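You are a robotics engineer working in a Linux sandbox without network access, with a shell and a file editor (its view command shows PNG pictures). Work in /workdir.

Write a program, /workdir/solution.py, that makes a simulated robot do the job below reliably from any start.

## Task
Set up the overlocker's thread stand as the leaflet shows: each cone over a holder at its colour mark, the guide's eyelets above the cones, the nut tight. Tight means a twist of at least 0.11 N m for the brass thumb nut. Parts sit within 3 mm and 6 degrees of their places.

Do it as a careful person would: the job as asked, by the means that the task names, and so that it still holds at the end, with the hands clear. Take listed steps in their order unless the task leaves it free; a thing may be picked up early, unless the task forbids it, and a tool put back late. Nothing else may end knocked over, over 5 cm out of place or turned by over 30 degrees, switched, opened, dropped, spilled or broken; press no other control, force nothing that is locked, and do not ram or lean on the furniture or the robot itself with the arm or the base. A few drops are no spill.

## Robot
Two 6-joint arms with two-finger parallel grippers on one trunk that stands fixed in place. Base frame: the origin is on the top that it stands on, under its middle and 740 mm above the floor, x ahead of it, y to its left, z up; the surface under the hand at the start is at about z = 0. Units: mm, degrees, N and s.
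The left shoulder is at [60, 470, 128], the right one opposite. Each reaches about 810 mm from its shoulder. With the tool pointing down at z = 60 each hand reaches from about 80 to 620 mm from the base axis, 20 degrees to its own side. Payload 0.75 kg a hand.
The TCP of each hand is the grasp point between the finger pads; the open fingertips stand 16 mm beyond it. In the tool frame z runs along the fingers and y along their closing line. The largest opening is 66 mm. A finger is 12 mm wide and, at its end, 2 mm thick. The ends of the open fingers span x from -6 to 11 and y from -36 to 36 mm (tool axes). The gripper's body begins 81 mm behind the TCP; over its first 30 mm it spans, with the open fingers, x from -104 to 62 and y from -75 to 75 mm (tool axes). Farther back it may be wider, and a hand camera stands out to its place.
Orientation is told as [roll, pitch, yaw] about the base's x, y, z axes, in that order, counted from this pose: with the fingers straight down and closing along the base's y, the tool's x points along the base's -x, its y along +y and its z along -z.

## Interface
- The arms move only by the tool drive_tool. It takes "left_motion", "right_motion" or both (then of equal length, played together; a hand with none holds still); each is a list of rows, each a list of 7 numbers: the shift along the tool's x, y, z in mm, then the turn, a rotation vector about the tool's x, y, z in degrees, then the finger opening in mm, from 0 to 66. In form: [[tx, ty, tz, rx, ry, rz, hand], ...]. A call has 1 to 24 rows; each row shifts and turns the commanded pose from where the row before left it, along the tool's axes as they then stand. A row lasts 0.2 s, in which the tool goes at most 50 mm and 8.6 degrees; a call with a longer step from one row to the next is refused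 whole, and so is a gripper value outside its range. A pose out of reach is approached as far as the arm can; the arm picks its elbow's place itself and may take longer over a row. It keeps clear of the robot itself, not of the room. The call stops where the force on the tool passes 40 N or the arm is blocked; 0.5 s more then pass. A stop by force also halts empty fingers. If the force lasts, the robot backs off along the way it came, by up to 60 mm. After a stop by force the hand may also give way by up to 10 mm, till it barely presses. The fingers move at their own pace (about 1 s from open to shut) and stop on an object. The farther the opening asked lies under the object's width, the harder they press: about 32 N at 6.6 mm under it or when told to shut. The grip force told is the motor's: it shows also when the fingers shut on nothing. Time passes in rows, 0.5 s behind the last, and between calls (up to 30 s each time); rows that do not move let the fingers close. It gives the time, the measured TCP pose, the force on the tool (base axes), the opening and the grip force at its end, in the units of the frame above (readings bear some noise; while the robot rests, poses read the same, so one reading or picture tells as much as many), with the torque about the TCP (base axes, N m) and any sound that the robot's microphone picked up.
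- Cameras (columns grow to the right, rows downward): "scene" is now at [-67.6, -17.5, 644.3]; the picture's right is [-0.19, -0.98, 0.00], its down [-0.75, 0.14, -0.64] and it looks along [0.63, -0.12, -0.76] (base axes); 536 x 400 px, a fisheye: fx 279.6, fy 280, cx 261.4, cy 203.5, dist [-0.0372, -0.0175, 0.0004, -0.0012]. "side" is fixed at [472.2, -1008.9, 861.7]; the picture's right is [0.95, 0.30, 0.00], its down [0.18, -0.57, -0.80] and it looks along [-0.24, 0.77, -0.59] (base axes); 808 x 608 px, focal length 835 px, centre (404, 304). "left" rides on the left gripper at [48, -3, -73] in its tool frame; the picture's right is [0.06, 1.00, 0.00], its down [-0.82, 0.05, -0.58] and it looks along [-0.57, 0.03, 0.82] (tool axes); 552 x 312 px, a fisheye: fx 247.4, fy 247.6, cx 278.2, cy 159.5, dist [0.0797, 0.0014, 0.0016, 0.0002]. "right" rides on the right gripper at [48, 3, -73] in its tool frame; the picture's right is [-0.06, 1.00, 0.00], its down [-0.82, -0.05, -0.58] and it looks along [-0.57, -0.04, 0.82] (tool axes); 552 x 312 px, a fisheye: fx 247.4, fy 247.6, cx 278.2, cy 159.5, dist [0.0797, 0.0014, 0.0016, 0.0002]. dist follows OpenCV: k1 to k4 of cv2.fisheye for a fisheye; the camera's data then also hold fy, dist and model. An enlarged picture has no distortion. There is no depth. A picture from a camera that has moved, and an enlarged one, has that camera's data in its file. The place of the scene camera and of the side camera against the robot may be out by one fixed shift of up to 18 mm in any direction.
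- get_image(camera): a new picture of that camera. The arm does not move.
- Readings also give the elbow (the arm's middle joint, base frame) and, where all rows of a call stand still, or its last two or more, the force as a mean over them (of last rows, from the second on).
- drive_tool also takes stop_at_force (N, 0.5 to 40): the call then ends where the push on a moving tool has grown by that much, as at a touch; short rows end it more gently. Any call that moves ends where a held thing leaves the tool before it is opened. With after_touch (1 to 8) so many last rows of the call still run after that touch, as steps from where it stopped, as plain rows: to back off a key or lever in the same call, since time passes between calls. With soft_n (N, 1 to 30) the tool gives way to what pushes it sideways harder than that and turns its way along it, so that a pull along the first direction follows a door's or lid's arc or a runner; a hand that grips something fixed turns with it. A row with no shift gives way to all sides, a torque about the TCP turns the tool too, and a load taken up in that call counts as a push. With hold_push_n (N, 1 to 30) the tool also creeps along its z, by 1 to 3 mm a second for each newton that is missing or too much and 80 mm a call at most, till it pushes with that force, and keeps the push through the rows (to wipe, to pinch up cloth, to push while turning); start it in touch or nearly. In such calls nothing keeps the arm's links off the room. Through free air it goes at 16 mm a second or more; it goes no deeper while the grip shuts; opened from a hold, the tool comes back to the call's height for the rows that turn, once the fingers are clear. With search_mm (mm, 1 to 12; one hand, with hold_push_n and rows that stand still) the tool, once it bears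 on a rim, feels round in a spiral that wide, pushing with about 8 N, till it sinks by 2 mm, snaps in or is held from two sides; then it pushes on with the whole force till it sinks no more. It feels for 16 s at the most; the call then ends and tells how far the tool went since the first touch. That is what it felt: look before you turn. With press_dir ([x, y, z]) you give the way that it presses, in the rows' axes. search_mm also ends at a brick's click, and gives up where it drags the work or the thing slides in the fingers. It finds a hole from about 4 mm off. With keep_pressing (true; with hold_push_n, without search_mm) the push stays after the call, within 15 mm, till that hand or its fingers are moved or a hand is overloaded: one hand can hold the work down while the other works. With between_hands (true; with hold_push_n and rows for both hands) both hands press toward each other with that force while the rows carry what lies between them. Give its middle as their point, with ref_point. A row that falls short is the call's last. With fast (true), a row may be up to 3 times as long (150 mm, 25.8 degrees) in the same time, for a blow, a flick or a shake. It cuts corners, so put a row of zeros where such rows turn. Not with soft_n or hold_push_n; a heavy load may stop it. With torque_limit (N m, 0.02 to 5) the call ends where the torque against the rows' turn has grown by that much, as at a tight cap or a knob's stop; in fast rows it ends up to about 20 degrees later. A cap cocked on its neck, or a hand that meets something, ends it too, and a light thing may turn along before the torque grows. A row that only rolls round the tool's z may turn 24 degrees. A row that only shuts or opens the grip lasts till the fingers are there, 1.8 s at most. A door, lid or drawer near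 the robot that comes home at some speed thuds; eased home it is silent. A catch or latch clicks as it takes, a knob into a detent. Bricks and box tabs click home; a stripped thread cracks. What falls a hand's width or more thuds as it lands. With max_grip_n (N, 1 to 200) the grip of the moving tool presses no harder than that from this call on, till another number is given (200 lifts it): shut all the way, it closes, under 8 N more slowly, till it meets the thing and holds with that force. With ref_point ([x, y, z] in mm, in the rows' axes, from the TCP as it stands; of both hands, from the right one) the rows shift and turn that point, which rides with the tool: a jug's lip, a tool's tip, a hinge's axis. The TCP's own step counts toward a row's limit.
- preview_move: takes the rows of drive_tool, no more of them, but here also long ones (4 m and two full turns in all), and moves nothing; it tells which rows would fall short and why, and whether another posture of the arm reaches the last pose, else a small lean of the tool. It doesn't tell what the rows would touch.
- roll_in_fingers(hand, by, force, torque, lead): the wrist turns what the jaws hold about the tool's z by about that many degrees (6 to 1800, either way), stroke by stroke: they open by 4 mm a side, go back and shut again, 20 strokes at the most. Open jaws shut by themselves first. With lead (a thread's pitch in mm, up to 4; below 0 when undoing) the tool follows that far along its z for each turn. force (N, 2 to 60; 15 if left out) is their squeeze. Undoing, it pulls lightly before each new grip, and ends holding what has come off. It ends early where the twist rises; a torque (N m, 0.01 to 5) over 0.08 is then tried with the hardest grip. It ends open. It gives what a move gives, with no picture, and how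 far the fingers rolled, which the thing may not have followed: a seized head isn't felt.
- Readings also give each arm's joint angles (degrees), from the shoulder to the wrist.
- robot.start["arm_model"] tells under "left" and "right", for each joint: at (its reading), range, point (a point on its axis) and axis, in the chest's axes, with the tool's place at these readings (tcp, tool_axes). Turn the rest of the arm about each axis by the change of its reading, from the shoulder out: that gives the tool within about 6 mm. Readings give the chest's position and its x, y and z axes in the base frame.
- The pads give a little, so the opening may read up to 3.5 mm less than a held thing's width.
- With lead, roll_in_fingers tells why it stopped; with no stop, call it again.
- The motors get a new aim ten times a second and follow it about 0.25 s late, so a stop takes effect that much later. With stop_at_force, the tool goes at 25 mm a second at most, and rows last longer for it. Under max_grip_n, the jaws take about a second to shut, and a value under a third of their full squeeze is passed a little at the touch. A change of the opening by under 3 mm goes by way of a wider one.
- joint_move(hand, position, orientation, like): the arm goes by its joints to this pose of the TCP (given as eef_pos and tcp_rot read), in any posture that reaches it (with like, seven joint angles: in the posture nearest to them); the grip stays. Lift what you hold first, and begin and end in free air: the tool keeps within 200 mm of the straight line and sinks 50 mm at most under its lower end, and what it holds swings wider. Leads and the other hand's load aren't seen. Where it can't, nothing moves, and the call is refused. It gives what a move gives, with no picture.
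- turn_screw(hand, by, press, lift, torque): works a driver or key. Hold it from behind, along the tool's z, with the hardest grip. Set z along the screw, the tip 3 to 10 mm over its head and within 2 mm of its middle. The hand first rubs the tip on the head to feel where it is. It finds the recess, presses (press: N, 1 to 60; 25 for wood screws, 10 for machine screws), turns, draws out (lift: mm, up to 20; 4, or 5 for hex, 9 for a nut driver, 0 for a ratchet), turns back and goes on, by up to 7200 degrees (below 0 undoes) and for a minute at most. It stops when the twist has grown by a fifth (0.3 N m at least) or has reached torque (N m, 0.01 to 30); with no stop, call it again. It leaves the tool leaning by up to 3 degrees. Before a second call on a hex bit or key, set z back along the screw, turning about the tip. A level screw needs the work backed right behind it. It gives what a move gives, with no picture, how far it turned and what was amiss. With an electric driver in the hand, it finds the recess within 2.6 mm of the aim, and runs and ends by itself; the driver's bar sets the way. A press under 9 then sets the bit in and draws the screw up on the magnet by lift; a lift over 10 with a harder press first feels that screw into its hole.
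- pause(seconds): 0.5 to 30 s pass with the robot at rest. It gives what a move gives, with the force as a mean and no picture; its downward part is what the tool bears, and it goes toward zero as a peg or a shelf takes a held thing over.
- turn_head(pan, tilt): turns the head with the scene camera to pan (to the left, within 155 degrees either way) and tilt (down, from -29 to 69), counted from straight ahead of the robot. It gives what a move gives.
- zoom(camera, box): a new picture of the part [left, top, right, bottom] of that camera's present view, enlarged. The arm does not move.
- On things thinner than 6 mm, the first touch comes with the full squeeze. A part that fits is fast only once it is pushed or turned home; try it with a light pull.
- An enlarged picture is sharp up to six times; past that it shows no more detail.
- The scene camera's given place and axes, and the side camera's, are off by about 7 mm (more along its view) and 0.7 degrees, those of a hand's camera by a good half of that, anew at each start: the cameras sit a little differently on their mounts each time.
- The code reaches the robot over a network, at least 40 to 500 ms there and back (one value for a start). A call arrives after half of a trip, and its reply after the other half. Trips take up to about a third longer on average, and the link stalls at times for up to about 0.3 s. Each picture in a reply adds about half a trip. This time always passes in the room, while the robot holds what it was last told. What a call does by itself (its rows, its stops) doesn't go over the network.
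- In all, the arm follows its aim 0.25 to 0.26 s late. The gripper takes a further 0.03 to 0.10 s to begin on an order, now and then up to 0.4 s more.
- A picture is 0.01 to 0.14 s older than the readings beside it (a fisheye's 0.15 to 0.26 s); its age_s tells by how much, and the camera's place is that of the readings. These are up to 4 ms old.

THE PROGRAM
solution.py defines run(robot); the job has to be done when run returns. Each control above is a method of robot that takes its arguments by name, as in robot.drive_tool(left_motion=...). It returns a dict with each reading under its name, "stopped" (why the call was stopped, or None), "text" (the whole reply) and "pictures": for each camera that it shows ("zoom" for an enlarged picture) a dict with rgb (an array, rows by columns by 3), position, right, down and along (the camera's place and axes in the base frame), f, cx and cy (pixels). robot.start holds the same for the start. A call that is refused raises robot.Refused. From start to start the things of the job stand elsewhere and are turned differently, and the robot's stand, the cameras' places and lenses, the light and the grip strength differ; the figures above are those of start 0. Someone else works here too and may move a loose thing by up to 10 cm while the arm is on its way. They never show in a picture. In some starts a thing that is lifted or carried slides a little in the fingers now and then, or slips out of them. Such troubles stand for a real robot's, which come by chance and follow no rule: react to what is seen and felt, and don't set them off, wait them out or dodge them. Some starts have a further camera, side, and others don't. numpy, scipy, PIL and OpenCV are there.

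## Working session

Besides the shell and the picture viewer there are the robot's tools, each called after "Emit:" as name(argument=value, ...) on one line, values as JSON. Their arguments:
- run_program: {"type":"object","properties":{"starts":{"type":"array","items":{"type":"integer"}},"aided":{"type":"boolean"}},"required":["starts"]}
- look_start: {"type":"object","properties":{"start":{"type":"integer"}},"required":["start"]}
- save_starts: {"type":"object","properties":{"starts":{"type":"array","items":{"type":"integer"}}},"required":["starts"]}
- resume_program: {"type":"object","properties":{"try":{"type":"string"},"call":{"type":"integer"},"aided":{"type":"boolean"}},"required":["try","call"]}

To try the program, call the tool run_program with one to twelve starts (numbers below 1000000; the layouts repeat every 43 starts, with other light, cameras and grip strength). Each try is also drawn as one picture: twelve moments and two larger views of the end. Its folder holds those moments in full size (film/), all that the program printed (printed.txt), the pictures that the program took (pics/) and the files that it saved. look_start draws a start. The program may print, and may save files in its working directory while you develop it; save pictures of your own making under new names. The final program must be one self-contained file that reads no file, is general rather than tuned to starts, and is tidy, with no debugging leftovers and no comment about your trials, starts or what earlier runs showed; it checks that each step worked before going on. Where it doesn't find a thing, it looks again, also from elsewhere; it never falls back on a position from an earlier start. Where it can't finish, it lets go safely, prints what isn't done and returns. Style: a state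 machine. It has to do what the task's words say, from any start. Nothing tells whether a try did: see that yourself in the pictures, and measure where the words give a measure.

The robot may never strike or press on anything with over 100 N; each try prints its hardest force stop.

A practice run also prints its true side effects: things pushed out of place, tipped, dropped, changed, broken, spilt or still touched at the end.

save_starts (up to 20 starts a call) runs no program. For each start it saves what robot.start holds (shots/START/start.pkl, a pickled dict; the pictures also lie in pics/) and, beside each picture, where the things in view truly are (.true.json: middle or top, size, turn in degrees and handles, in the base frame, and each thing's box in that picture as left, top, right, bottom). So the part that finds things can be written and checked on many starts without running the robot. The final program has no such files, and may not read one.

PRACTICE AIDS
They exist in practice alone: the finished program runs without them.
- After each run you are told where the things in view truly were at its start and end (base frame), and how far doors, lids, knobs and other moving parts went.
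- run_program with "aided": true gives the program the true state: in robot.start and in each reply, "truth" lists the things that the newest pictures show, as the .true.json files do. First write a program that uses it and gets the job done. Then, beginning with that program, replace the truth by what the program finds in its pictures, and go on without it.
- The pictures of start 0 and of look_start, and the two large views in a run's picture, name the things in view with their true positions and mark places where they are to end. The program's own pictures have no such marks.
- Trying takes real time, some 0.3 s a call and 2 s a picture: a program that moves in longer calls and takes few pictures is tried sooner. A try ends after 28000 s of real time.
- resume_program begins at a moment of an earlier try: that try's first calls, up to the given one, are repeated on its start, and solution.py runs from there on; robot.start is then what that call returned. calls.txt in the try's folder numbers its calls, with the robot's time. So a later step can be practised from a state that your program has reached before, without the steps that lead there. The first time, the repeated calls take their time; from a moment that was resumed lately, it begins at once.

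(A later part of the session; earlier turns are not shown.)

```bash
cd /workdir && cat src/e_arm.py src/f_head.py
```

```text
class Trouble(Exception):
    """A step did not work out; the state that meets it tries again or gives up."""


OPEN = 66.0
ROW_MM, ROW_DEGREES, CALL_ROWS = 32.0, 7.0, 24
# How far friction and weight hold each joint off its aim while it turns up and while it turns
# down: a fixed share, and a share for each 100 mm of the lever at which the hand hangs.
LAG = np.array([[-0.13, -0.55, 0.15, -0.22, -0.3, -0.12], [0.18, 0.15, 1.0, 0.16, 0.15, 0.18]])
LAG_BY_LEVER = np.array([[0, 0.13, 0, 0.3, 0.3, 0], [0, 0.43, 0, 0.3, 0.3, 0]])
STEERING = [0, 4, 1]    # in fine work the foot and the wrist steer, and the shoulder lowers


class Arm:
    """One arm with its camera. It takes true poses in the table's frame.

    The joints' zero points, the camera's mount and the arm's foot are calibrated against what
    the camera sees of the fingers and of the stand."""

    def __init__(self, robot, hand):
        self.robot, self.hand = robot, hand
        start = robot.start
        self.chain = Chain(start["arm_model"][hand], pose(start["chest position"]))
        self.read(start)
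        self.lens = View(start["pictures"][hand])
        self.told_mount = inv(read_tool(start, hand)) @ self.lens.pose
        self.mount, self.offsets, self.foot = self.told_mount, np.zeros(6), np.zeros(3)
        self.finger_fits, self.sightings = [], []
        self.learnt_lag = np.zeros((2, 6))
        self.aim, self.aim_opening = None, OPEN

    def read(self, reply):
        told = np.array(reply[self.hand + "_joint angles"], float)[JOINTS]
        q = self.chain.inverse(read_tool(reply, self.hand), told)
        self.q = told if q is None else q
        self.opening = reply[self.hand + "_opening"]
        self.force = vec(*reply[self.hand + "_ft_force"])
        self.torque = vec(*reply[self.hand + "_torque"])
        self.reply = reply
        return reply

    def tool_at(self, q):
        return shifted(self.chain.forward(q + self.offsets), self.foot)

    @property
    def tool(self):
        return self.tool_at(self.q)

    def calibrate(self):
        """Fits the joints' zero points, the camera's mount and the foot to all that was seen."""
        def whitener(information, floor):
            spread = 0.5 * np.linalg.inv(information) + np.diag(np.square(floor))
            return np.linalg.cholesky(np.linalg.inv(spread)).T

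        floor = vec(0.4, 0.4, 0.4, 0.08, 0.08, 0.08)
        fingers = [(inv(f.pose), whitener(f.information, 0.3 * floor)) for f in self.finger_fits]
        stands = [(q, seen, stand, whitener(information, floor * (0.2 if q is self.sightings[-1][0] else 1)))
                  for q, seen, stand, information in self.sightings]

        def misses(x):
            self.offsets, self.mount, self.foot = x[:6], self.told_mount @ twist(x[6:12]), x[12:]
            rows = [x / np.r_[np.full(6, 3.0), 6, 6, 6, 0.6, 0.6, 0.6, 12, 12, 1.5]]
            rows += [weigh @ untwist(seen @ inv(self.mount)) for seen, weigh in fingers]
            rows += [weigh @ untwist(seen @ inv(self.tool_at(q) @ self.mount) @ stand)
                     for q, seen, stand, weigh in stands]
            return np.concatenate(rows)

        x = np.r_[self.offsets, untwist(inv(self.told_mount) @ self.mount), self.foot]
        for _ in range(3):
            miss = misses(x)
            slope = np.array([misses(x + 0.01 * step) - miss for step in np.eye(len(x))]).T / 0.01
            weight = np.ones(len(miss))
            for _ in range(4):
                step = np.linalg.lstsq(slope * weight[:, None], -miss * weight, rcond=None)[0]
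                weight = (1 + ((miss + slope @ step) / 3) ** 2) ** -0.5
            x = x + step
            if np.abs(step).max() < 0.3:
                break
        misses(x)

    def solve(self, tool, seed=None):
        """The joint readings that put the tool at a true pose, or None."""
        q = self.chain.inverse(shifted(tool, -self.foot), None if seed is None else seed + self.offsets)
        return None if q is None else q - self.offsets

    def slack(self, tool):
        """How far the arm is from its full stretch with the tool at a true pose."""
        return self.chain.slack(shifted(tool, -self.foot))

    def drawn_in(self, tool, distance, slack=4.0):
        """The pose moved toward the shoulder by this much, or as much more as brings it in reach."""
        inward = unit((self.chain.shoulder - tool[:3, 3]) * (1, 1, 0))
        distance = min(distance, max(0, norm((self.chain.shoulder - tool[:3, 3])[:2]) - 230))
        while self.slack(shifted(tool, inward * distance)) < slack and distance < 300:
            distance += 5
        return shifted(tool, inward * distance)

    def band(self, q):
        """The two ends of the range in which friction holds each joint off its aim."""
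        tool, points, axes = self.chain.frames(q)
        lever = np.sum(np.cross(UP, apply(tool, (0, 0, -100)) - points) * axes, 1) / 100
        return LAG + LAG_BY_LEVER * lever + self.learnt_lag

    def drive(self, aims, opening=None, **options):
        """Plays one row for each set of aimed joint angles."""
        self.aim_opening = self.aim_opening if opening is None else opening
        aims = self.paced(aims)
        for first in range(0, len(aims), CALL_ROWS):
            poses = [self.chain.forward(q) for q in [self.aim, *aims[first:first + CALL_ROWS]]]
            rows = [[*untwist(inv(a) @ b).tolist(), float(self.aim_opening)]
                    for a, b in zip(poses, poses[1:])]
            reply = self.read(self.robot.drive_tool(**{self.hand + "_motion": rows}, **options))
            self.aim = None if reply["stopped"] else aims[first + len(rows) - 1]
            if reply["stopped"]:
                raise Trouble(f"the {self.hand} arm stopped: {reply['stopped']}")

    def aims_for(self, path):
        """Aims that lead the joints along a path, their friction allowed for."""
        aims, q, lag = [], self.q, self.q - self.aim
        for ahead in path:
            lag = np.clip(lag - 12 * (ahead - q), *self.band(ahead))
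            aims.append(ahead - lag)
            q = ahead
        return aims

    def joints_for(self, tools):
        path = [self.q]
        for tool in tools:
            path.append(self.solve(tool, path[-1]))
            if path[-1] is None:
                raise Trouble(f"the {self.hand} arm cannot reach {tool[:3, 3].round()}")
        return path[1:]

    def paced(self, aims):
        """The same aims, with more between those that lie too far apart for one row."""
        out, ahead = [self.aim], list(aims)
        while ahead:
            step = untwist(inv(self.chain.forward(out[-1])) @ self.chain.forward(ahead[0]))
            if norm(step[:3]) > 48 or norm(step[3:]) > 8.3:
                ahead.insert(0, (out[-1] + ahead[0]) / 2)
            else:
                out.append(ahead.pop(0))
        return out[1:]

    def follow(self, path, opening=None, free=True):
        """Leads the joints along a path. In free air, where they end tells of their friction."""
        aims = self.aims_for(path)
        self.drive(aims + aims[-1:], opening)
        if free and self.slack(self.tool) > 8:
            at_edge = np.abs(path[-1] - aims[-1] - self.band(path[-1])) < 1e-6
            low, high = LAG + self.learnt_lag + 0.4 * at_edge * np.clip(self.q - path[-1], -0.6, 0.6)
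            half = np.maximum(high - low, 0.4 * (LAG[1] - LAG[0])) / 2
            self.learnt_lag = np.clip((low + high) / 2 + np.outer((-1, 1), half) - LAG, -1.2, 1.2)

    def between(self, a, b, share):
        """A pose on the way from a to b that swings round the shoulder."""
        ends = []
        for tool in (a, b):
            out = tool[:3, 3] - self.chain.shoulder
            own = rot(-UP * heading(out)) @ tool[:3, :3]
            yaw = heading(np.cross(own[:, 1], UP))
            ends.append(np.r_[norm(out[:2]), heading(out), tool[2, 3], yaw,
                              rotvec(rot(-UP * yaw) @ own @ TOOL_DOWN)])
        radius, bearing, height, yaw, *lean = ends[0] + share * (ends[1] - ends[0])
        place = self.chain.shoulder * (1, 1, 0) + radius * level(bearing) + height * UP
        return pose(place, rot(UP * (bearing + yaw)) @ rot(lean) @ TOOL_DOWN)

    def route(self, corners, pace=1.0):
        """Poses, one a row, through the corners; it starts and ends gently."""
        path = []
        for a, b in zip(corners, corners[1:]):
            middle = self.between(a, b, 0.5)
            steps = [untwist(inv(p) @ q) for p, q in ((a, middle), (middle, b))]
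            rows = sum(max(norm(s[:3]) / ROW_MM, norm(s[3:]) / ROW_DEGREES) for s in steps) / pace
            if rows < 1e-3:
                continue
            speeds = np.minimum(1, 0.34 * (1 + np.arange(math.ceil(rows) + 2)))
            speeds = np.minimum(speeds, speeds[::-1])
            path += [self.between(a, b, share) for share in np.cumsum(speeds) / speeds.sum()]
        return path

    def move(self, *corners, opening=None, pace=1.0, free=True):
        tools = self.route([self.tool, *corners], pace) or corners[-1:]
        self.follow(self.joints_for(tools), opening, free)

    def steering(self, point):
        """How a point of the tool moves for a degree of each steering joint."""
        tool, jacobian = self.chain.jacobian(self.q + self.offsets)
        swing = np.cross(np.radians(jacobian[3:].T), tool[:3, :3] @ point).T
        return (jacobian[:3] + swing)[:, STEERING]

    def raised(self, tool, height):
        """The pose from which the shoulder alone lowers the tool by so much to the given one."""
        q = self.joints_for([tool])[0]
        q[1] += height / self.chain.jacobian(q)[1][2, 1]
        return self.tool_at(q)

    def creep(self, point, target, gap, tolerance):
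        """Steers a point of the tool to where the shoulder alone takes it down the gap to a target."""
        for _ in range(12):
            slope = self.steering(point)
            turns = np.linalg.solve(slope, target - apply(self.tool, point))
            height = -slope[2, 2] * turns[2]
            if norm(slope[:, :2] @ turns[:2]) < tolerance and 0 < height < gap + 1.5:
                return True
            wanted = height > (gap + 1, gap + 1, gap + 1)
            wanted[:2] = np.linalg.norm(slope * turns, axis=0)[:2] > 0.5 * tolerance
            turns[2] = np.clip(gap - height, -3, 3) / slope[2, 2] * (wanted[2] or height <= 0)
            step = np.zeros(6)
            step[STEERING] = turns * (0.8 * wanted[0], 0.8 * wanted[1], 1)
            self.follow([self.q + step])
        return False

    def lower(self, depth):
        """Lowers the shoulder's aim: the tool sinks by depth, or presses with about half as many N."""
        step = np.eye(6)[1] * -depth / self.steering(np.zeros(3))[2, 2]
        count = math.ceil(abs(depth) / 2)
        self.follow([self.q + step * (i + 1) / count for i in range(count)], free=False)

    def stir(self, point, radius, phase):
        """Leads the aim of a point of the tool once round a level circle, and back."""
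        slope, aims = self.steering(point), []
        for angle in phase + np.arange(0, 361, 45):
            aims.append(self.aim.copy())
            aims[-1][STEERING] += np.linalg.solve(slope, radius * level(angle))
        self.drive(aims + [self.aim])

    def relax(self):
        """Takes the aim to where the joints stand, so that the tool presses on nothing."""
        self.drive(list(np.linspace(self.aim, self.q - self.band(self.q).mean(0), 3)[1:]))

    def grip(self, opening):
        self.drive([self.aim], opening)

    def sync(self):
        """Gives the joints a known aim, at which they stay where they are."""
        aim = self.q - self.band(self.q).mean(0)
        told = self.chain.forward(aim)
        angles = Rotation.from_matrix(told[:3, :3] @ TOOL_DOWN).as_euler("xyz", degrees=True)
        self.read(self.robot.joint_move(hand=self.hand, position=told[:3, 3].tolist(),
                                        orientation=angles.tolist(),
                                        like=self.reply[self.hand + "_joint angles"]))
        self.aim = aim

    def parking(self):
        bearing = math.copysign(12, self.chain.shoulder[1])
        place = self.chain.shoulder * (1, 1, 0) + 240 * level(bearing) + 250 * UP
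        return pose(place, tool_rotation(bearing))


# --------------------------------------------------------------------------- the head camera

TABLE_X, TABLE_Y = (-70, 700), (-660, 660)
HEAD_VIEWS = ((0, 56), (35, 56), (-35, 56), (0, 40))


def zoom_on(robot, camera, lens, points, least):
    """An enlarged picture of some points in the camera's frame."""
    pixels = np.clip(lens.project(points), 0, lens.size)
    low, high = pixels.min(0), pixels.max(0)
    half = np.clip((high - low).max(), least, lens.size[1]) / 2
    middle = np.clip((low + high) / 2, half, lens.size - half)
    box = [int(v) for v in (*(middle - half), *(middle + half))]
    return View(robot.zoom(camera=camera, box=box)["pictures"]["zoom"])


def ball(where, radius):
    return where + radius * np.r_[np.eye(3), -np.eye(3)]


class Head:
    """Finds things on the table: by their colours first, then by their edges in a closer view."""

    def __init__(self, robot):
        self.robot = robot
        self.correction = np.eye(4)     # from the camera's told pose to its true one
        self.white = None

    def look(self, pan, tilt):
        self.robot.turn_head(pan=pan, tilt=tilt)
        self.take(View(self.robot.get_image(camera="scene")["pictures"]["scene"]))

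    def take(self, view):
        self.view, self.maps = view, {}
        self.soft = cv2.GaussianBlur(view.rgb, (0, 0), 0.6)

    @property
    def camera(self):
        return self.view.pose @ self.correction

    def colours(self, points):
        pixels = self.view.project(apply(inv(self.camera), points))
        return View.sample(self.soft, pixels[None])[0]

    def tint_map(self, tint):
        if tint.startswith("not "):
            return 1 - self.tint_map(tint[4:])
        if tint not in self.maps:
            self.maps[tint] = likeness(self.soft, self.white, tint).astype(np.float32)
        return self.maps[tint]

    def scores(self, kind, places, yaws):
        """How well the picture's colours agree with the thing standing at each place."""
        back, score = inv(self.camera), np.ones(len(places))
        cos, sin = np.cos(np.radians(yaws))[:, None], np.sin(np.radians(yaws))[:, None]
        for tint, (x, y, z) in ((tint, points.T) for tint, points in kind.tints.items()):
            hopeful = np.flatnonzero(score > 0.12)
            for i in np.array_split(hopeful, 1 + len(hopeful) // 30000) if len(hopeful) else ():
                points = np.stack([cos[i] * x - sin[i] * y, sin[i] * x + cos[i] * y, 0 * cos[i] + z], -1)
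                pixels = self.view.project(apply(back, points + places[i, None]))
                score[i] *= View.sample(self.tint_map(tint), pixels).mean(1)
        return score

    def proposals(self, kind, free, count):
        """The likeliest poses of a thing on the free part of the table."""
        step = 3 if kind.size < 30 else 5 if kind.size < 100 else 7
        places = np.mgrid[slice(*TABLE_X, step), slice(*TABLE_Y, step), 0:1].reshape(3, -1).T * 1.0
        tint, points = next(iter(kind.tints.items()))
        pixels = self.view.project(apply(inv(self.camera), places + points.mean(0) * (kind.period > 0, 1, 1)))
        nearby = cv2.dilate(self.tint_map(tint), np.ones((5, 5), np.uint8))
        likely = np.concatenate([View.sample(nearby, part[None])[0] for part in np.array_split(pixels, 6)])
        places = places[likely > 0.25]
        if not len(places) or not len(places := places[free(places)]):
            return []
        sight = places - self.camera[:3, 3]
        turns = [np.degrees(np.arctan2(sight[:, 1], sight[:, 0]))]
        if kind.period:
            span = 24 if kind in (PLATE, LEAFLET) else kind.period / 2
            turns = [np.full(len(places), a) for a in np.arange(-span, span, 4 if kind.size > 100 else 10)]
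        scores = np.array([self.scores(kind, places, yaws) for yaws in turns])
        yaws, scores = np.array(turns)[scores.argmax(0), np.arange(len(places))], scores.max(0)
        found = []
        while len(found) < count and scores.max() > 0.1:
            best = scores.argmax()
            found.append(upright(*places[best], yaws[best]))
            scores[np.linalg.norm(places - places[best], axis=1) < 0.7 * kind.size] = 0
        return found

    def examine(self, kind, guess, covers=(), sigma=(15, 15, 1, 0.2, 0.2, 8)):
        """Fits a thing's edges near a guess, in an enlarged picture."""
        back = inv(self.camera)
        corners = kind.shape.edges(apply(inv(guess), self.camera[:3, 3]))[:, :3]
        seen = np.concatenate([apply(back @ guess, corners + d) for d in ball(np.zeros(3), 20)])
        views = [zoom_on(self.robot, "scene", self.view, seen, 80)]
        covers = [(shape, back @ at) for shape, at in covers]
        fits = []
        for turn in (0, 180) if kind is GUIDE else (0,):
            middle = back @ guess @ upright(0, 0, 0, turn)
            near = middle @ twists(sliding(15, 1.5, 6 * bool(kind.period), 1.5))
            fits += [fit(kind.shape, views, middle, sigma, covers, start=start)
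                     for start in search(kind.shape, views, near, covers, blur=2, keep=2)]
        return max(fits, key=lambda f: f.support, default=Fit(back @ guess, 0, 0, 9.9, None))

    def find_plate(self):
        """The stand's pose, or None. The plate also gives the white and the camera's true tilt."""
        table = self.colours(np.mgrid[100:450:10, -300:300:10, 0:1].reshape(3, -1).T)
        self.white = np.median(table[table.sum(1) > np.percentile(table.sum(1), 90)], 0)
        for guess in self.proposals(PLATE, lambda places: places[:, 0] > 80, 3):
            seen = self.examine(PLATE, guess, sigma=(20, 20, 12, 1, 1, 8))
            if seen.support > 0.7:
                rough = self.camera @ seen.pose
                stand = upright(*rough[:2, 3], 0, yaw_of(rough))
                self.correction = inv(self.view.pose) @ stand @ inv(seen.pose)
                self.white = np.median(self.colours(apply(stand, PLATE.tints["white"])), 0)
                self.maps = {}
                return stand
        return None

    def find(self, kind, count, free, covers):
        """The poses of up to so many things of a kind that stand on the table."""
        found = []
        for guess in self.proposals(kind, free, count + 4) if count else ():
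            seen = self.examine(kind, guess, covers)
            where = self.camera @ seen.pose
            if seen.support > 0.6 and all(norm((where - other)[:2, 3]) > 20 for other in found):
                found.append(upright(*where[:2, 3], 0, yaw_of(where)))
            if len(found) == count:
                break
        return found

    def misses(self, kind, where, covers):
        """Whether a thing that should be in plain view is not there."""
        points = apply(where, next(iter(kind.tints.values())))
        pixels = self.view.project(apply(inv(self.camera), points))
        hidden = ~self.view.contains(pixels)
        for shape, at in covers[1:]:
            hidden |= shape.hides(apply(inv(at), self.camera[:3, 3]), apply(inv(at), points), 2.0)
        yaw = yaw_of(where) if kind.period else heading(where[:3, 3] - self.camera[:3, 3])
        if hidden.mean() > 0.3 or self.scores(kind, where[None, :3, 3], vec(yaw))[0] > 0.25:
            return False
        seen = self.examine(kind, where, covers[1:])
        return seen.support < 0.55 or norm((self.camera @ seen.pose - where)[:2, 3]) > 7

    def marks(self, stand):
        """The colour of the mark at each pin, from the robot's left to its right."""
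        seen = [np.median(self.colours(apply(stand, along_y((y - 10, y, y + 10), MARK_X, PLATE_TOP))), 0)
                for y in PIN_YS]
        return max(itertools.permutations(THREADS),
                   key=lambda order: sum(np.log(likeness(colour, self.white, tint) + 1e-12)
                                         for colour, tint in zip(seen, order)))
```

```bash
cd /workdir && cat src/g_hand.py src/h_plan.py
```

```text
# -------------------------------------------------------------------------- the hand cameras

def around(where, pivot, offsets):
    """Poses near where: shifted and turned by offsets in the frame pivot."""
    return pivot @ twists(offsets) @ inv(pivot) @ where


class Sight:
    """An enlarged picture from a hand's camera while the arm rests."""

    def __init__(self, arm, points):
        """It shows the points, which are given in the table's frame."""
        self.arm = arm
        seen = apply(inv(arm.tool @ arm.mount), points)
        least = np.clip(20000 / norm(seen.mean(0)), 110, 300)
        self.view = zoom_on(arm.robot, arm.hand, arm.lens, seen[seen[:, 2] > 10], least)
        before = arm.q
        arm.read(arm.robot.pause(seconds=0.5))
        self.q, self.opening = (before + arm.q) / 2, arm.opening

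    @property
    def tool(self):
        return self.arm.tool_at(self.q)

    @property
    def camera(self):
        return self.tool @ self.arm.mount

    def covers(self, things):
        back = inv(self.camera)
        fingers = finger_solids(self.opening), inv(self.arm.mount)
        return [fingers] + [(shape, back @ at) for shape, at in things]

    def find(self, shape, guess, sigma, near, things=()):
        """Fits a shape near a guess, setting out from the best of the poses near."""
        covers, back = self.covers(things), inv(self.camera)
        fits = [fit(shape, [self.view], back @ guess, sigma, covers, start=start)
                for start in search(shape, [self.view], back @ near, covers, blur=2)]
        best = max(fits, key=lambda f: f.support, default=Fit(back @ guess, 0, 0, 9.9, None))
        best.pose = self.camera @ best.pose
        return best

    def fix_fingers(self):
        """Calibrates the camera's mount on the fingertips."""
        shape, guess = finger_outline(self.opening), inv(self.arm.told_mount)
        spans = [(2, 1)] * 3 if self.arm.finger_fits else [(11, 1), (11, 1), (10, 2)]
        near = inv(self.arm.mount) @ twists(grid(*spans))
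        fits = [fit(shape, [self.view], guess, (5, 5, 5, 0.4, 0.4, 0.4), start=start)
                for start in search(shape, [self.view], near, blur=2, keep=8, apart=2)]
        best = max(fits, key=lambda f: f.support, default=None)
        if best is None or best.support < 0.85:
            return False
        self.arm.finger_fits.append(best)
        self.arm.calibrate()
        return True

    def fix_stand(self, stand, things=()):
        """Calibrates the arm on the plate, so that it is truest where it stands now."""
        shape, guess, covers = PLATE.shape, inv(self.camera) @ stand, self.covers(things)
        span = (9, 3.5, 2)[min(len(self.arm.sightings), 2)]
        turns = np.pad(grid((span, 0.7), (span, 0.7), (span // 3 * 2, 3)), ((0, 0), (3, 0)))
        sigma = (30, 30, 30, 6, 6, 6) if len(self.arm.sightings) < 3 else (4, 4, 4, 1, 1, 1)
        starts = search(shape, [self.view], twists(turns) @ guess, covers, blur=2.5, keep=4, apart=4)
        fits = [fit(shape, [self.view], guess, sigma, covers, (10, 6, 4, 2.5, 2), start)
                for start in starts]
        best = max(fits, key=lambda f: f.support * math.sqrt(f.count), default=None)
        if best is None or best.support < 0.68 or best.count < 60:
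            return False
        self.arm.sightings.append((self.q, inv(best.pose), stand, best.information))
        self.arm.calibrate()
        return True


# ---------------------------------------------------------------------------------- planning

PINCH = vec(3, 0, 10)       # the middle of the fingertips' pads in the tool's frame
HOVER = 14.0                # how far over its mouth a part is held to be looked at
MARGIN = 24.0               # the room that a way should leave round the hand and its load


def lattice(xs, ys, zs, radius):
    return [(x, y, z, radius) for x in xs for y in ys for z in zs]


HAND_BODY = np.array(
    lattice((-14, 0, 14), np.linspace(-72, 72, 11), (-90,), 10)
    + lattice((-28, 28), np.linspace(-28, 28, 5), (-90,), 10)
    + lattice((53,), (0,), (-78,), 14) + lattice((-55, -72, -88), (-12, 12), (-100, -130), 17)
    + lattice((0,), (0,), (-120, -150, -180, -205), 38), float)
FINGER = np.array(
    lattice((-2, 7), (2,), (13,), 3) + lattice((-3, 7), (5,), (3,), 5)
    + lattice((-4, 6), (8,), (-10,), 8) + lattice((-6, 6), (13,), (-27,), 12)
    + lattice((-6, 6), (15,), (-47, -67), 14), float)
TIP_GRACE = 9.0     # the fingertips may come this much nearer to what lies under them


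def hand_balls(opening):
    """Balls (x, y, z, radius) that fill the gripper, in the tool's frame."""
    finger = FINGER + (0, opening / 2, 0, 0)
    return np.r_[finger, finger * (1, -1, 1, 1), HAND_BODY]


def robot_shape(arms):
    """The head's pole and the arms' feet."""
    shape = Shape()
    shape.lathe([(52, 0), (52, 90)], weight=0)
    shape.hull([c + 30 * level(a) for c in (vec(0, 0, 60), vec(-100, 0, 640)) for a in range(0, 360, 45)])
    for arm in arms:
        shape.lathe([(104, 0), (104, 15)], arm.chain.shoulder[:2], weight=0)
        shape.lathe([(68, 0), (68, 160)], arm.chain.shoulder[:2], weight=0)
    return shape


class Room:
    """What stands in the way: the table, and shapes at their poses."""

    def __init__(self, things):
        normals, offsets = [UP[None]], [np.zeros(1)]
        for shape, at in things:
            for n, d in shape.solids:
                normals.append(n @ at[:3, :3].T)
                offsets.append(d + normals[-1] @ at[:3, 3])
        self.firsts = np.cumsum([0] + [len(d) for d in offsets[:-1]])
        self.normals = np.concatenate(normals).astype(np.float32)
        self.offsets = np.concatenate(offsets).astype(np.float32)[:, None]

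    def distance(self, points, table=True):
        heights = self.normals @ points.astype(np.float32).T - self.offsets
        return np.maximum.reduceat(heights, self.firsts)[0 if table else 1:].min(0)

    def clearance(self, arm, tool, balls):
        """The least distance to it of the forearm and of balls in the tool's frame."""
        points = np.r_[apply(tool, balls[:, :3]), arm.chain.forearm(tool)]
        points[:2 * len(FINGER), 2] += TIP_GRACE * (balls[:2 * len(FINGER), 2] > -20)
        return float((self.distance(points) - np.r_[balls[:, 3], 36, 36, 36]).min())


def ease(arm, tools, room, balls):
    """How well an arm can take these tool poses: 1 with room to spare, under 0 not at all."""
    score = min(1.0, *(arm.slack(tool) / 20 for tool in tools))
    for tool in tools:
        if score <= 0:
            return -1.0
        score = min(score, room.clearance(arm, tool, balls) / 12)
    for tool in (tools[0], tools[-1]):
        q = arm.solve(tool) if score > 0 else None
        if q is None:
            return -1.0
        limits = arm.chain.limits
        score = min(score, (q - limits[:, 0]).min() / 8, (limits[:, 1] - q).min() / 8, (q[4] - 8) / 12)
    return score


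def backed(tool, distance):
    return tool @ pose((0, 0, -distance))


def find_route(arm, goal, room, balls, least_height=0.0):
    """Corners of a low way to a pose that keeps the hand and its load clear of things."""
    start, best = arm.tool, (-math.inf, None)
    lowest = max(least_height, min(start[2, 3], goal[2, 3]))
    # Near its two ends a way may be as tight as the ends themselves are.
    ends = [(end, max(0, MARGIN - room.clearance(arm, end, balls))) for end in (start, goal)]
    for height, pull in itertools.product(lowest + np.arange(0, 260, 20), (0, 50, 110, 180)):
        cost = 0.02 * (height - lowest) + 0.015 * pull
        for first, last in [(pull, 0), (0, pull), (pull, pull)] if pull else [(0, 0)]:
            score = MARGIN - cost
            if score <= best[0]:
                continue
            corners = [arm.drawn_in(shifted(end, UP * max(0, height - end[2, 3])), inward)
                       for end, inward in ((start, first), (goal, last))] + [goal]
            for tool in arm.route([start] + corners, pace=0.6):
                grace = max(tight - 0.3 * norm((tool - end)[:3, 3]) for end, tight in ends)
                score = min(score, room.clearance(arm, tool, balls) + max(grace, 0) - cost)
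                if score <= best[0] or arm.slack(tool) < min(2, arm.slack(start) - 1):
                    break
            else:
                best = (score, corners, cost)
    if best[1] is None or best[0] + best[2] < 6:
        raise Trouble(f"the {arm.hand} arm has no free way to {goal[:3, 3].round()}")
    return best[1]


class Grip:
    """A way for an arm to hold a part: the tool heads so far off the part's x, and leans."""

    def __init__(self, arm, kind, turn, lean):
        self.arm, self.kind, self.turn, self.lean = arm, kind, turn, lean
        self.width = kind.width(turn)
        self.opening = min(OPEN, self.width + 22)
        self.standoff = max(55, kind.height - kind.pinch[2] + 30)
        self.pad = PINCH * (kind is not NUT, 1, 1)

    def tool(self, where):
        """The tool's pose on the part that stands so."""
        return where @ pose(self.kind.pinch, tool_rotation(self.turn, self.lean)) @ pose(-self.pad)

    def rate(self, where, room):
        """How well the part can be taken from, or left at, a pose: 1 at best, under 0 not at all."""
        tool, arm = self.tool(where), self.arm
        tools = [backed(tool, self.standoff), tool, shifted(tool, UP * lift_for(self.kind, where))]
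        askew = wrap(yaw_of(where) + self.turn - heading(where[:3, 3] - arm.chain.shoulder))
        cost = lean_cost(self.kind, self.lean) + 0.0012 * abs(askew) + 0.004 * max(0, 50 - arm.slack(tool))
        return ease(arm, tools, room, hand_balls(self.opening)) * (1 - cost)


def lean_cost(kind, lean):
    return abs(lean) * (0.02 if kind is NUT else 0.005)


def lift_for(kind, where):
    """How far a part must rise to be clear of the stand, the rack or the table."""
    return kind.mouth + HOVER - where[2, 3] if where[2, 3] > 10 else 32.0


class Transfer:
    """A planned move of a part: the grip, and the pose at which the part is to end."""

    def __init__(self, score=0.0, grip=None, goal=None):
        self.score, self.grip, self.goal = score, grip, goal


def best_heading(arm, kind, where, lean, room, least):
    """For a round part: the score of the best heading of the tool, and that heading."""
    bearing = heading(where[:3, 3] - arm.chain.shoulder)
    best = (least, bearing)
    for askew in (0, 15, -15, 30, -30, 50, -50, 70, -70, 90, -90, 115, -115):
        if best[0] < 1 - lean_cost(kind, lean) - 0.0012 * abs(askew):
            grip = Grip(arm, kind, bearing + askew - yaw_of(where), lean)
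            best = max(best, (grip.rate(where, room), bearing + askew))
    return best


def plan_transfer(arms, kind, start, goal, room):
    """The best way for one arm to take a part from start to goal."""
    best = Transfer()
    leans = (0, 4, 8, 12, 16, 21) if kind is NUT else (0, 10, 20, 30, 40, 50)
    for lean, arm in itertools.product(leans, arms):
        if best.score >= 1 - lean_cost(kind, lean):
            break
        if max(norm((p[:3, 3] - arm.chain.shoulder)[:2]) for p in (start, goal)) > 620 + 3.5 * lean:
            continue
        if kind.period:
            turns = (-90, 90) + ((0, 180) if kind.widths[1] else ())
            for grip in (Grip(arm, kind, turn, sign * lean) for turn in turns for sign in (1, -1)):
                score = grip.rate(goal, room)
                if score > best.score and (score := min(score, grip.rate(start, room))) > best.score:
                    best = Transfer(score, grip, goal)
        else:
            score, last = best_heading(arm, kind, goal, lean, room, best.score)
            if score > best.score:
                other, first = best_heading(arm, kind, start, lean, room, best.score)
                if other > best.score:
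                    grip = Grip(arm, kind, first - yaw_of(start), lean)
                    best = Transfer(min(score, other), grip, upright(*goal[:3, 3], last - grip.turn))
    return best


def free_spots(kind, start, goal, room):
    """Poses on the table with room round a part, those that lie best between two poses first."""
    yaws = (0, 45, -45, 90, -90) if kind is GUIDE else (yaw_of(goal),)
    outline = kind.outline[kind.outline[:, 2] < 15] * (1, 1, 0)
    spots = []
    for x, y, yaw in itertools.product(range(70, 520, 25), range(-400, 401, 25), yaws):
        spot = upright(x, y, 0, yaw)
        gap = room.distance(apply(spot, outline) + 14 * UP, table=False).min()
        if gap > 22:
            detour = norm((spot - goal)[:2, 3]) + 0.5 * norm((spot - start)[:2, 3])
            spots.append((detour - 4 * min(gap, 60) + 0.5 * x, spot))
    return [spot for _, spot in sorted(spots, key=lambda pair: pair[0])]


def plan_relay(arms, kind, start, goal, room, later_room):
    """The first of two transfers by way of a free spot; its score is the poorer of the two."""
    best, tried = Transfer(), []
    for spot in free_spots(kind, start, goal, room):
        if norm((spot - start)[:2, 3]) < 30 or any(np.abs(untwist(inv(t) @ spot)).max() < 40 for t in tried):
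            continue
        tried.append(spot)
        second = plan_transfer(arms, kind, spot, goal, later_room)
        if second.score > best.score:
            first = plan_transfer(arms, kind, start, spot, room)
            first.score = min(first.score, second.score)
            best = max(best, first, key=lambda transfer: transfer.score)
        if best.score > 0.85 - 0.01 * len(tried):
            break
    return best
```

```bash
cd /workdir && cat src/i_job.py
```

```text
# ----------------------------------------------------------------------------------- the job

STEPS = ([HOLDER], list(CONES.values()), [LOWER], [UPPER], [GUIDE], [NUT])
MOST_TROUBLES = 25


class Part:
    """A loose part: where it stands (None while that is unknown), and the seat it fills."""

    def __init__(self, kind):
        self.kind, self.pose, self.seat = kind, None, None
        self.cleared = False        # it can still be fetched when its turn comes


class Seat:
    def __init__(self, kind, where):
        self.kind, self.pose = kind, where
        self.step = next(i for i, kinds in enumerate(STEPS) if kind in kinds)


class Job:
    """The state machine. Each state is a method that returns the next state."""

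    def __init__(self, robot):
        self.robot, self.head = robot, Head(robot)
        self.arms = [Arm(robot, hand) for hand in ("left", "right")]
        self.parts = [Part(kind) for kind in [HOLDER] * 3 + sum(STEPS, [])]
        self.fixtures = [(robot_shape(self.arms), np.eye(4))]
        self.stand, self.seats = None, []
        self.part = self.seat = self.grip = self.goal = None    # the transfer under way
        self.held = None            # the part's pose in the tool's frame while it is carried
        self.tight, self.troubles = False, []

    def run(self):
        state = self.prepare
        while state:
            try:
                state = state()
            except (Trouble, self.robot.Refused) as trouble:
                print(f"{state.__name__}: {trouble}")
                self.troubles.append(trouble)
                state = self.recover

    # What the job knows of the table.

    def things(self, without=None):
        """The shape and pose of all that stands on the table."""
        return self.fixtures + [(part.kind.shape, part.pose) for part in self.parts
                                if part is not without and part.pose is not None]

    def things_at(self, step):
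        """What will stand on the table at a later step."""
        return self.fixtures + [(seat.kind.shape, seat.pose) for seat in self.seats if seat.step < step]

    def part_of(self, kind):
        return next(part for part in self.parts if part.kind is kind)

    def open_seats(self):
        return [seat for seat in self.seats if all(part.seat is not seat for part in self.parts)]

    def free_table(self, places):
        """Which places on the table no known thing stands on."""
        room = Room(self.things())
        return np.concatenate([room.distance(some + 5 * UP, table=False) > 2
                               for some in np.array_split(places, 1 + len(places) // 5000)])

    # Moves and looks that several states use.

    def travel(self, arm, goal, opening=None):
        """Takes a hand to a pose: low if it carries a part, else over all that could stand there."""
        balls = hand_balls(max(arm.opening, opening or 0))
        loaded = self.held is not None and arm is self.grip.arm
        if loaded:
            load = apply(self.held, self.part.kind.outline)
            balls = np.r_[balls, np.c_[load, np.ones(len(load))]]
        far = norm((goal - arm.tool)[:2, 3]) > 110
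        room = Room(self.things(self.part if loaded else None))
        arm.move(*find_route(arm, goal, room, balls, 155.0 * (far and not loaded)), opening=opening)

    def park(self, arm):
        if norm((arm.tool - arm.parking())[:3, 3]) > 25:
            self.travel(arm, arm.parking())

    def fix_stand(self, arm, things):
        corners = itertools.product((-105, 20), (-165, 165), (0, 60))
        others = [thing for thing in things if thing[0] is not PLATE.shape]
        return Sight(arm, apply(self.stand, list(corners))).fix_stand(self.stand, others)

    def fix_stud(self, arm, things):
        """Corrects the arm by where its camera sees the stud, which leans a little with the masts."""
        shape = MATES[self.part.kind]
        stud = self.stand @ pose(NUT.mouth * UP)
        sight = Sight(arm, apply(stud, np.r_[ball(np.zeros(3), 25), ball(-45 * UP, 45)]))
        others = [(part.kind.shape, part.pose) for part in self.parts if part.kind in STEPS[1]]
        near = stud @ twists(grid((4, 1), (4, 1), (4, 1)))
        seen = sight.find(shape, stud, (2, 2, 2, 0.8, 0.8, 2), near, things + others)
        if seen.support > 0.6 and seen.count > 40:
            arm.foot = arm.foot + (stud - seen.pose)[:3, 3]

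    def calibrate(self, arm):
        """Looks at the fingertips and at the plate from several postures."""
        middle, room = apply(self.stand, (-42, 0, 0)), Room(self.things())
        bearing = heading(middle - arm.chain.shoulder)
        for i, (askew, lean, height) in enumerate([(0, 0, 190), (-45, 12, 175), (45, 0, 200), (0, 25, 175),
                                                   (20, 10, 220), (-20, 5, 230), (0, 15, 240)]):
            place = middle - (90 + 3 * lean) * level(bearing + askew) + height * UP
            tool = arm.drawn_in(pose(place, tool_rotation(bearing + askew, lean)), 0, slack=45)
            if ease(arm, [tool], room, hand_balls(OPEN)) < 1:
                continue
            self.travel(arm, tool, opening=30 if i % 2 else OPEN)
            if len(arm.finger_fits) < 2:
                tips = itertools.product((-15, 15), vec(1, -1) * (arm.opening / 2 + 16), (22, -10))
                Sight(arm, apply(arm.tool, list(tips))).fix_fingers()
            self.fix_stand(arm, self.things())
            if len(arm.sightings) >= 4 and arm.finger_fits:
                return
        if len(arm.sightings) < 2:
            raise Trouble(f"the {arm.hand} camera does not find the plate")

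    def measure(self, arm, part, guess, slack):
        """The pose of a standing part, which may be off the guess by slack; None if it is not there."""
        kind = part.kind
        sight = Sight(arm, np.concatenate([apply(guess, kind.outline) + d for d in ball(np.zeros(3), slack + 4)]))
        near = guess @ twists(sliding(slack, 1, 3 * bool(kind.period), 1))
        seen = sight.find(kind.shape, guess, (8, 8, 2, 0.5, 0.5, 3), near, self.things(part))
        return seen.pose if seen.support > 0.62 and seen.count > 30 else None

    def foot_height(self):
        return (self.grip.arm.tool @ self.held)[2, 3]

    def carrying_at(self, height):
        """The tool's pose with the held part over its goal, its foot at this height."""
        return shifted(self.goal, UP * (height - self.goal[2, 3])) @ inv(self.held)

    def confirm_hold(self):
        if self.grip.arm.opening < self.grip.width - 7:
            raise Trouble(f"the {self.part.kind.name} is not in the fingers")

    # The states.

    def prepare(self):
        """Parks the arms, and finds the stand, its colour marks, the leaflet and the rack."""
        for arm in self.arms:
            arm.sync()
            arm.move(arm.parking(), opening=OPEN)
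        for pan, tilt in HEAD_VIEWS:
            self.head.look(pan, tilt)
            if (stand := self.head.find_plate()) is not None:
                break
        else:
            raise Trouble("the plate is not to be seen")
        self.stand = stand
        self.fixtures.append((PLATE.shape, stand))
        pins = [(y, CONES[tint]) for y, tint in zip(PIN_YS, self.head.marks(stand))]
        places = [(HOLDER, PIN_X, y) for y in PIN_YS[::-1]] + [(cone, PIN_X, y) for y, cone in pins]
        places += [(kind, 0, 0) for kind in (LOWER, UPPER, GUIDE, NUT)]
        self.seats = [Seat(kind, stand @ pose((x, y, kind.seat))) for kind, x, y in places]
        for leaflet in self.head.find(LEAFLET, 1, self.free_table, []):
            self.fixtures.append((LEAFLET.shape, leaflet))
        for rack in self.head.find(RACK, 1, self.free_table, []):
            self.fixtures.append((EMPTY_RACK, rack))
            for kind, place in IN_RACK.items():
                self.part_of(kind).pose = rack @ place
        return self.survey

    def survey(self):
        """Makes sure that each loose part is where it was, and looks for those that are not."""
        for arm in self.arms:
            self.park(arm)
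        self.head.look(*HEAD_VIEWS[0])
        for part in self.parts:
            if part.pose is not None and not part.seat and self.head.misses(part.kind, part.pose, self.things(part)):
                part.pose, part.cleared = None, False
        for kind in sum(STEPS, []):
            lost = [part for part in self.parts if part.kind is kind and part.pose is None]
            for part, where in zip(lost, self.head.find(kind, len(lost), self.free_table, self.things()[1:])):
                part.pose = where
        for arm in self.arms:
            if len(arm.sightings) < 2:
                self.calibrate(arm)
                self.park(arm)
        return self.choose

    def choose(self):
        """Plans the next transfer: to a seat of the present step, or to a spot on the way there."""
        seats = self.open_seats()
        if not seats:
            return self.finish
        for seat in seats[-2:]:
            part = self.part_of(seat.kind)
            if 0 < seats[0].step < seat.step and part.pose is not None and not part.cleared:
                if self.plan([part], seat, early=True):
                    return self.fetch
        for seat in (seat for seat in seats if seat.step == seats[0].step):
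            if self.plan([p for p in self.parts if p.kind is seat.kind and not p.seat and p.pose is not None], seat):
                return self.fetch
        raise Trouble(f"there is no {seats[0].kind.name} within reach")

    def plan(self, parts, seat, early=False):
        """Sets up a transfer of one of the parts. Early, only one that a later step would hinder."""
        def rooms(part):
            now = Room(self.things(part))
            return now, Room(self.things_at(seat.step)) if early else now

        if not parts:
            return False
        plans = [(plan_transfer(self.arms, seat.kind, part.pose, seat.pose, rooms(part)[1]), part, seat)
                 for part in parts]
        best = max(plans, key=lambda plan: plan[0].score)
        if best[0].score < 0.5:
            part = min(parts, key=lambda part: norm((part.pose - seat.pose)[:2, 3]))
            relay = plan_relay(self.arms, seat.kind, part.pose, seat.pose, *rooms(part))
            if relay.score > 1.35 * best[0].score:
                best = (relay, part, None)
        transfer, self.part, self.seat = best
        self.grip, self.goal = transfer.grip, transfer.goal
        if early and self.seat:
            self.part.cleared = transfer.score > 0
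            return False
        return transfer.score > 0

    def fetch(self):
        """Looks at the part from close by, grips it and lifts it."""
        part, grip, arm = self.part, self.grip, self.grip.arm
        self.travel(arm, backed(grip.tool(part.pose), grip.standoff), opening=OPEN)
        seen = self.measure(arm, part, part.pose, 9)
        if seen is None:
            part.pose = None
            raise Trouble(f"the {part.kind.name} is not where it was")
        moved = norm((seen - part.pose)[:2, 3])
        part.pose = upright(*seen[:3, 3], yaw_of(seen))
        if moved > 8:
            return self.choose
        tool = grip.tool(part.pose)
        arm.move(backed(tool, grip.standoff - 25), arm.raised(tool, 8), opening=grip.opening, pace=0.5)
        arm.creep(grip.pad, apply(tool, grip.pad), gap=2, tolerance=1.0)
        arm.lower(apply(arm.tool, grip.pad)[2] - apply(tool, grip.pad)[2])
        arm.grip(0)
        self.held = inv(arm.tool) @ part.pose
        self.held[1, 3] -= apply(self.held, part.kind.pinch)[1]
        self.confirm_hold()
        arm.move(shifted(arm.tool, UP * lift_for(part.kind, part.pose)), pace=0.4, free=False)
        self.confirm_hold()
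        return self.carry

    def mouth(self):
        return self.part.kind.mouth if self.seat else 0.0

    def carry(self):
        hover = self.carrying_at(self.mouth() + HOVER)
        if self.seat and self.part.kind is GUIDE:       # it would hide the stud
            hover = shifted(hover, -22 * self.goal[:3, 0])
        self.travel(self.grip.arm, hover)
        self.confirm_hold()
        return self.align

    def align(self):
        """Measures where the stand is, and how the part sits in the fingers."""
        arm, kind, others = self.grip.arm, self.part.kind, self.things(self.part)
        guess = arm.tool @ self.held
        sight = Sight(arm, np.concatenate([apply(guess, kind.outline) + d for d in ball(np.zeros(3), 6)]))
        near = around(guess, sight.tool @ pose(PINCH), grid((4, 1), (1, 1), (5, 1), (0, 1), (6, 1.5)))
        seen = sight.find(kind.shape, guess, (3, 3, 3, 3, 3, 3), near, others)
        self.confirm_hold()
        if seen.support < 0.6:
            raise Trouble(f"the {kind.name} does not sit well in the fingers")
        self.held = inv(sight.tool) @ seen.pose
        self.fix_stand(arm, others + [(kind.shape, seen.pose)])
        if self.seat and kind in MATES:
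            self.fix_stud(arm, [(kind.shape, arm.tool @ self.held)])
        return self.insert if self.seat else self.set_down

    def enter(self, mouth):
        """Lowers the held part into a mouth at this height; if it bears on the rim, tries beside."""
        arm, foot = self.grip.arm, self.held[:3, 3]
        tool = self.carrying_at(mouth)
        if mouth == self.part.kind.mouth:
            arm.move(shifted(tool, HOVER * UP), pace=0.3)
        arm.move(arm.raised(tool, 7), pace=0.15)
        hops = [1.7 * level(a) for a in range(0, 360, 60)]
        if mouth < self.part.kind.mouth:
            hops = [y * Y_AXIS for y in (1.4, -1.4, 2.8, -2.8)]
        for hop in [np.zeros(3)] + hops:
            arm.creep(foot, apply(tool, foot) + self.goal[:3, :3] @ hop, gap=2.5, tolerance=0.5)
            arm.lower(self.foot_height() - mouth + 8)
            for turn, radius in enumerate((2.5, 4)):
                if self.foot_height() > mouth - 3.5:
                    arm.stir(foot, radius, 180 * turn)
            if self.foot_height() < mouth - 3.5:
                return True
            arm.lower(-4)
        return False

    def insert(self):
        arm, kind = self.grip.arm, self.part.kind
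        if kind is NUT:
            return self.thread
        for mouth in [kind.mouth] + [UPPER.seat + UPPER_TENON] * (kind is GUIDE):
            if not self.enter(mouth):
                arm.move(self.carrying_at(kind.mouth + HOVER), pace=0.3, free=False)
                return self.carry
        self.goal[:2, 3] = (self.goal + arm.tool @ self.held)[:2, 3] / 2
        arm.move(self.carrying_at(kind.seat + 2), pace=0.2, free=False)
        arm.lower(self.foot_height() - kind.seat + 8)
        self.confirm_hold()
        return self.release

    def set_down(self):
        arm = self.grip.arm
        arm.move(arm.raised(self.carrying_at(0), 5), pace=0.15)
        arm.lower(self.foot_height() + 4)
        self.confirm_hold()
        return self.release

    def release(self):
        arm, part = self.grip.arm, self.part
        arm.relax()
        part.pose, part.cleared, self.held = self.goal, False, None
        arm.grip(min(OPEN, self.grip.width + 14))
        arm.move(backed(arm.tool, 20), pace=0.3, free=False)
        arm.move(backed(arm.tool, self.grip.standoff - 20), opening=OPEN, pace=0.6)
        return self.check

    def check(self):
        """Looks whether the part stands where it should."""
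        arm, part = self.grip.arm, self.part
        seen = self.measure(arm, part, self.goal, 4)
        if seen is None:
            part.pose = None
            raise Trouble(f"the {part.kind.name} is not where it was put")
        part.pose = seen
        if self.seat:
            off = untwist(inv(self.seat.pose) @ seen)
            if norm(off[:2]) > 3 or abs(off[2]) > 2.5:
                raise Trouble(f"the {part.kind.name} is {norm(off[:3]):.0f} mm off its seat")
            part.seat = self.seat
        return self.survey

    def thread(self):
        return None

    def recover(self):
        return None

    def finish(self):
        return None


def run(robot):
    Job(robot).run()
```

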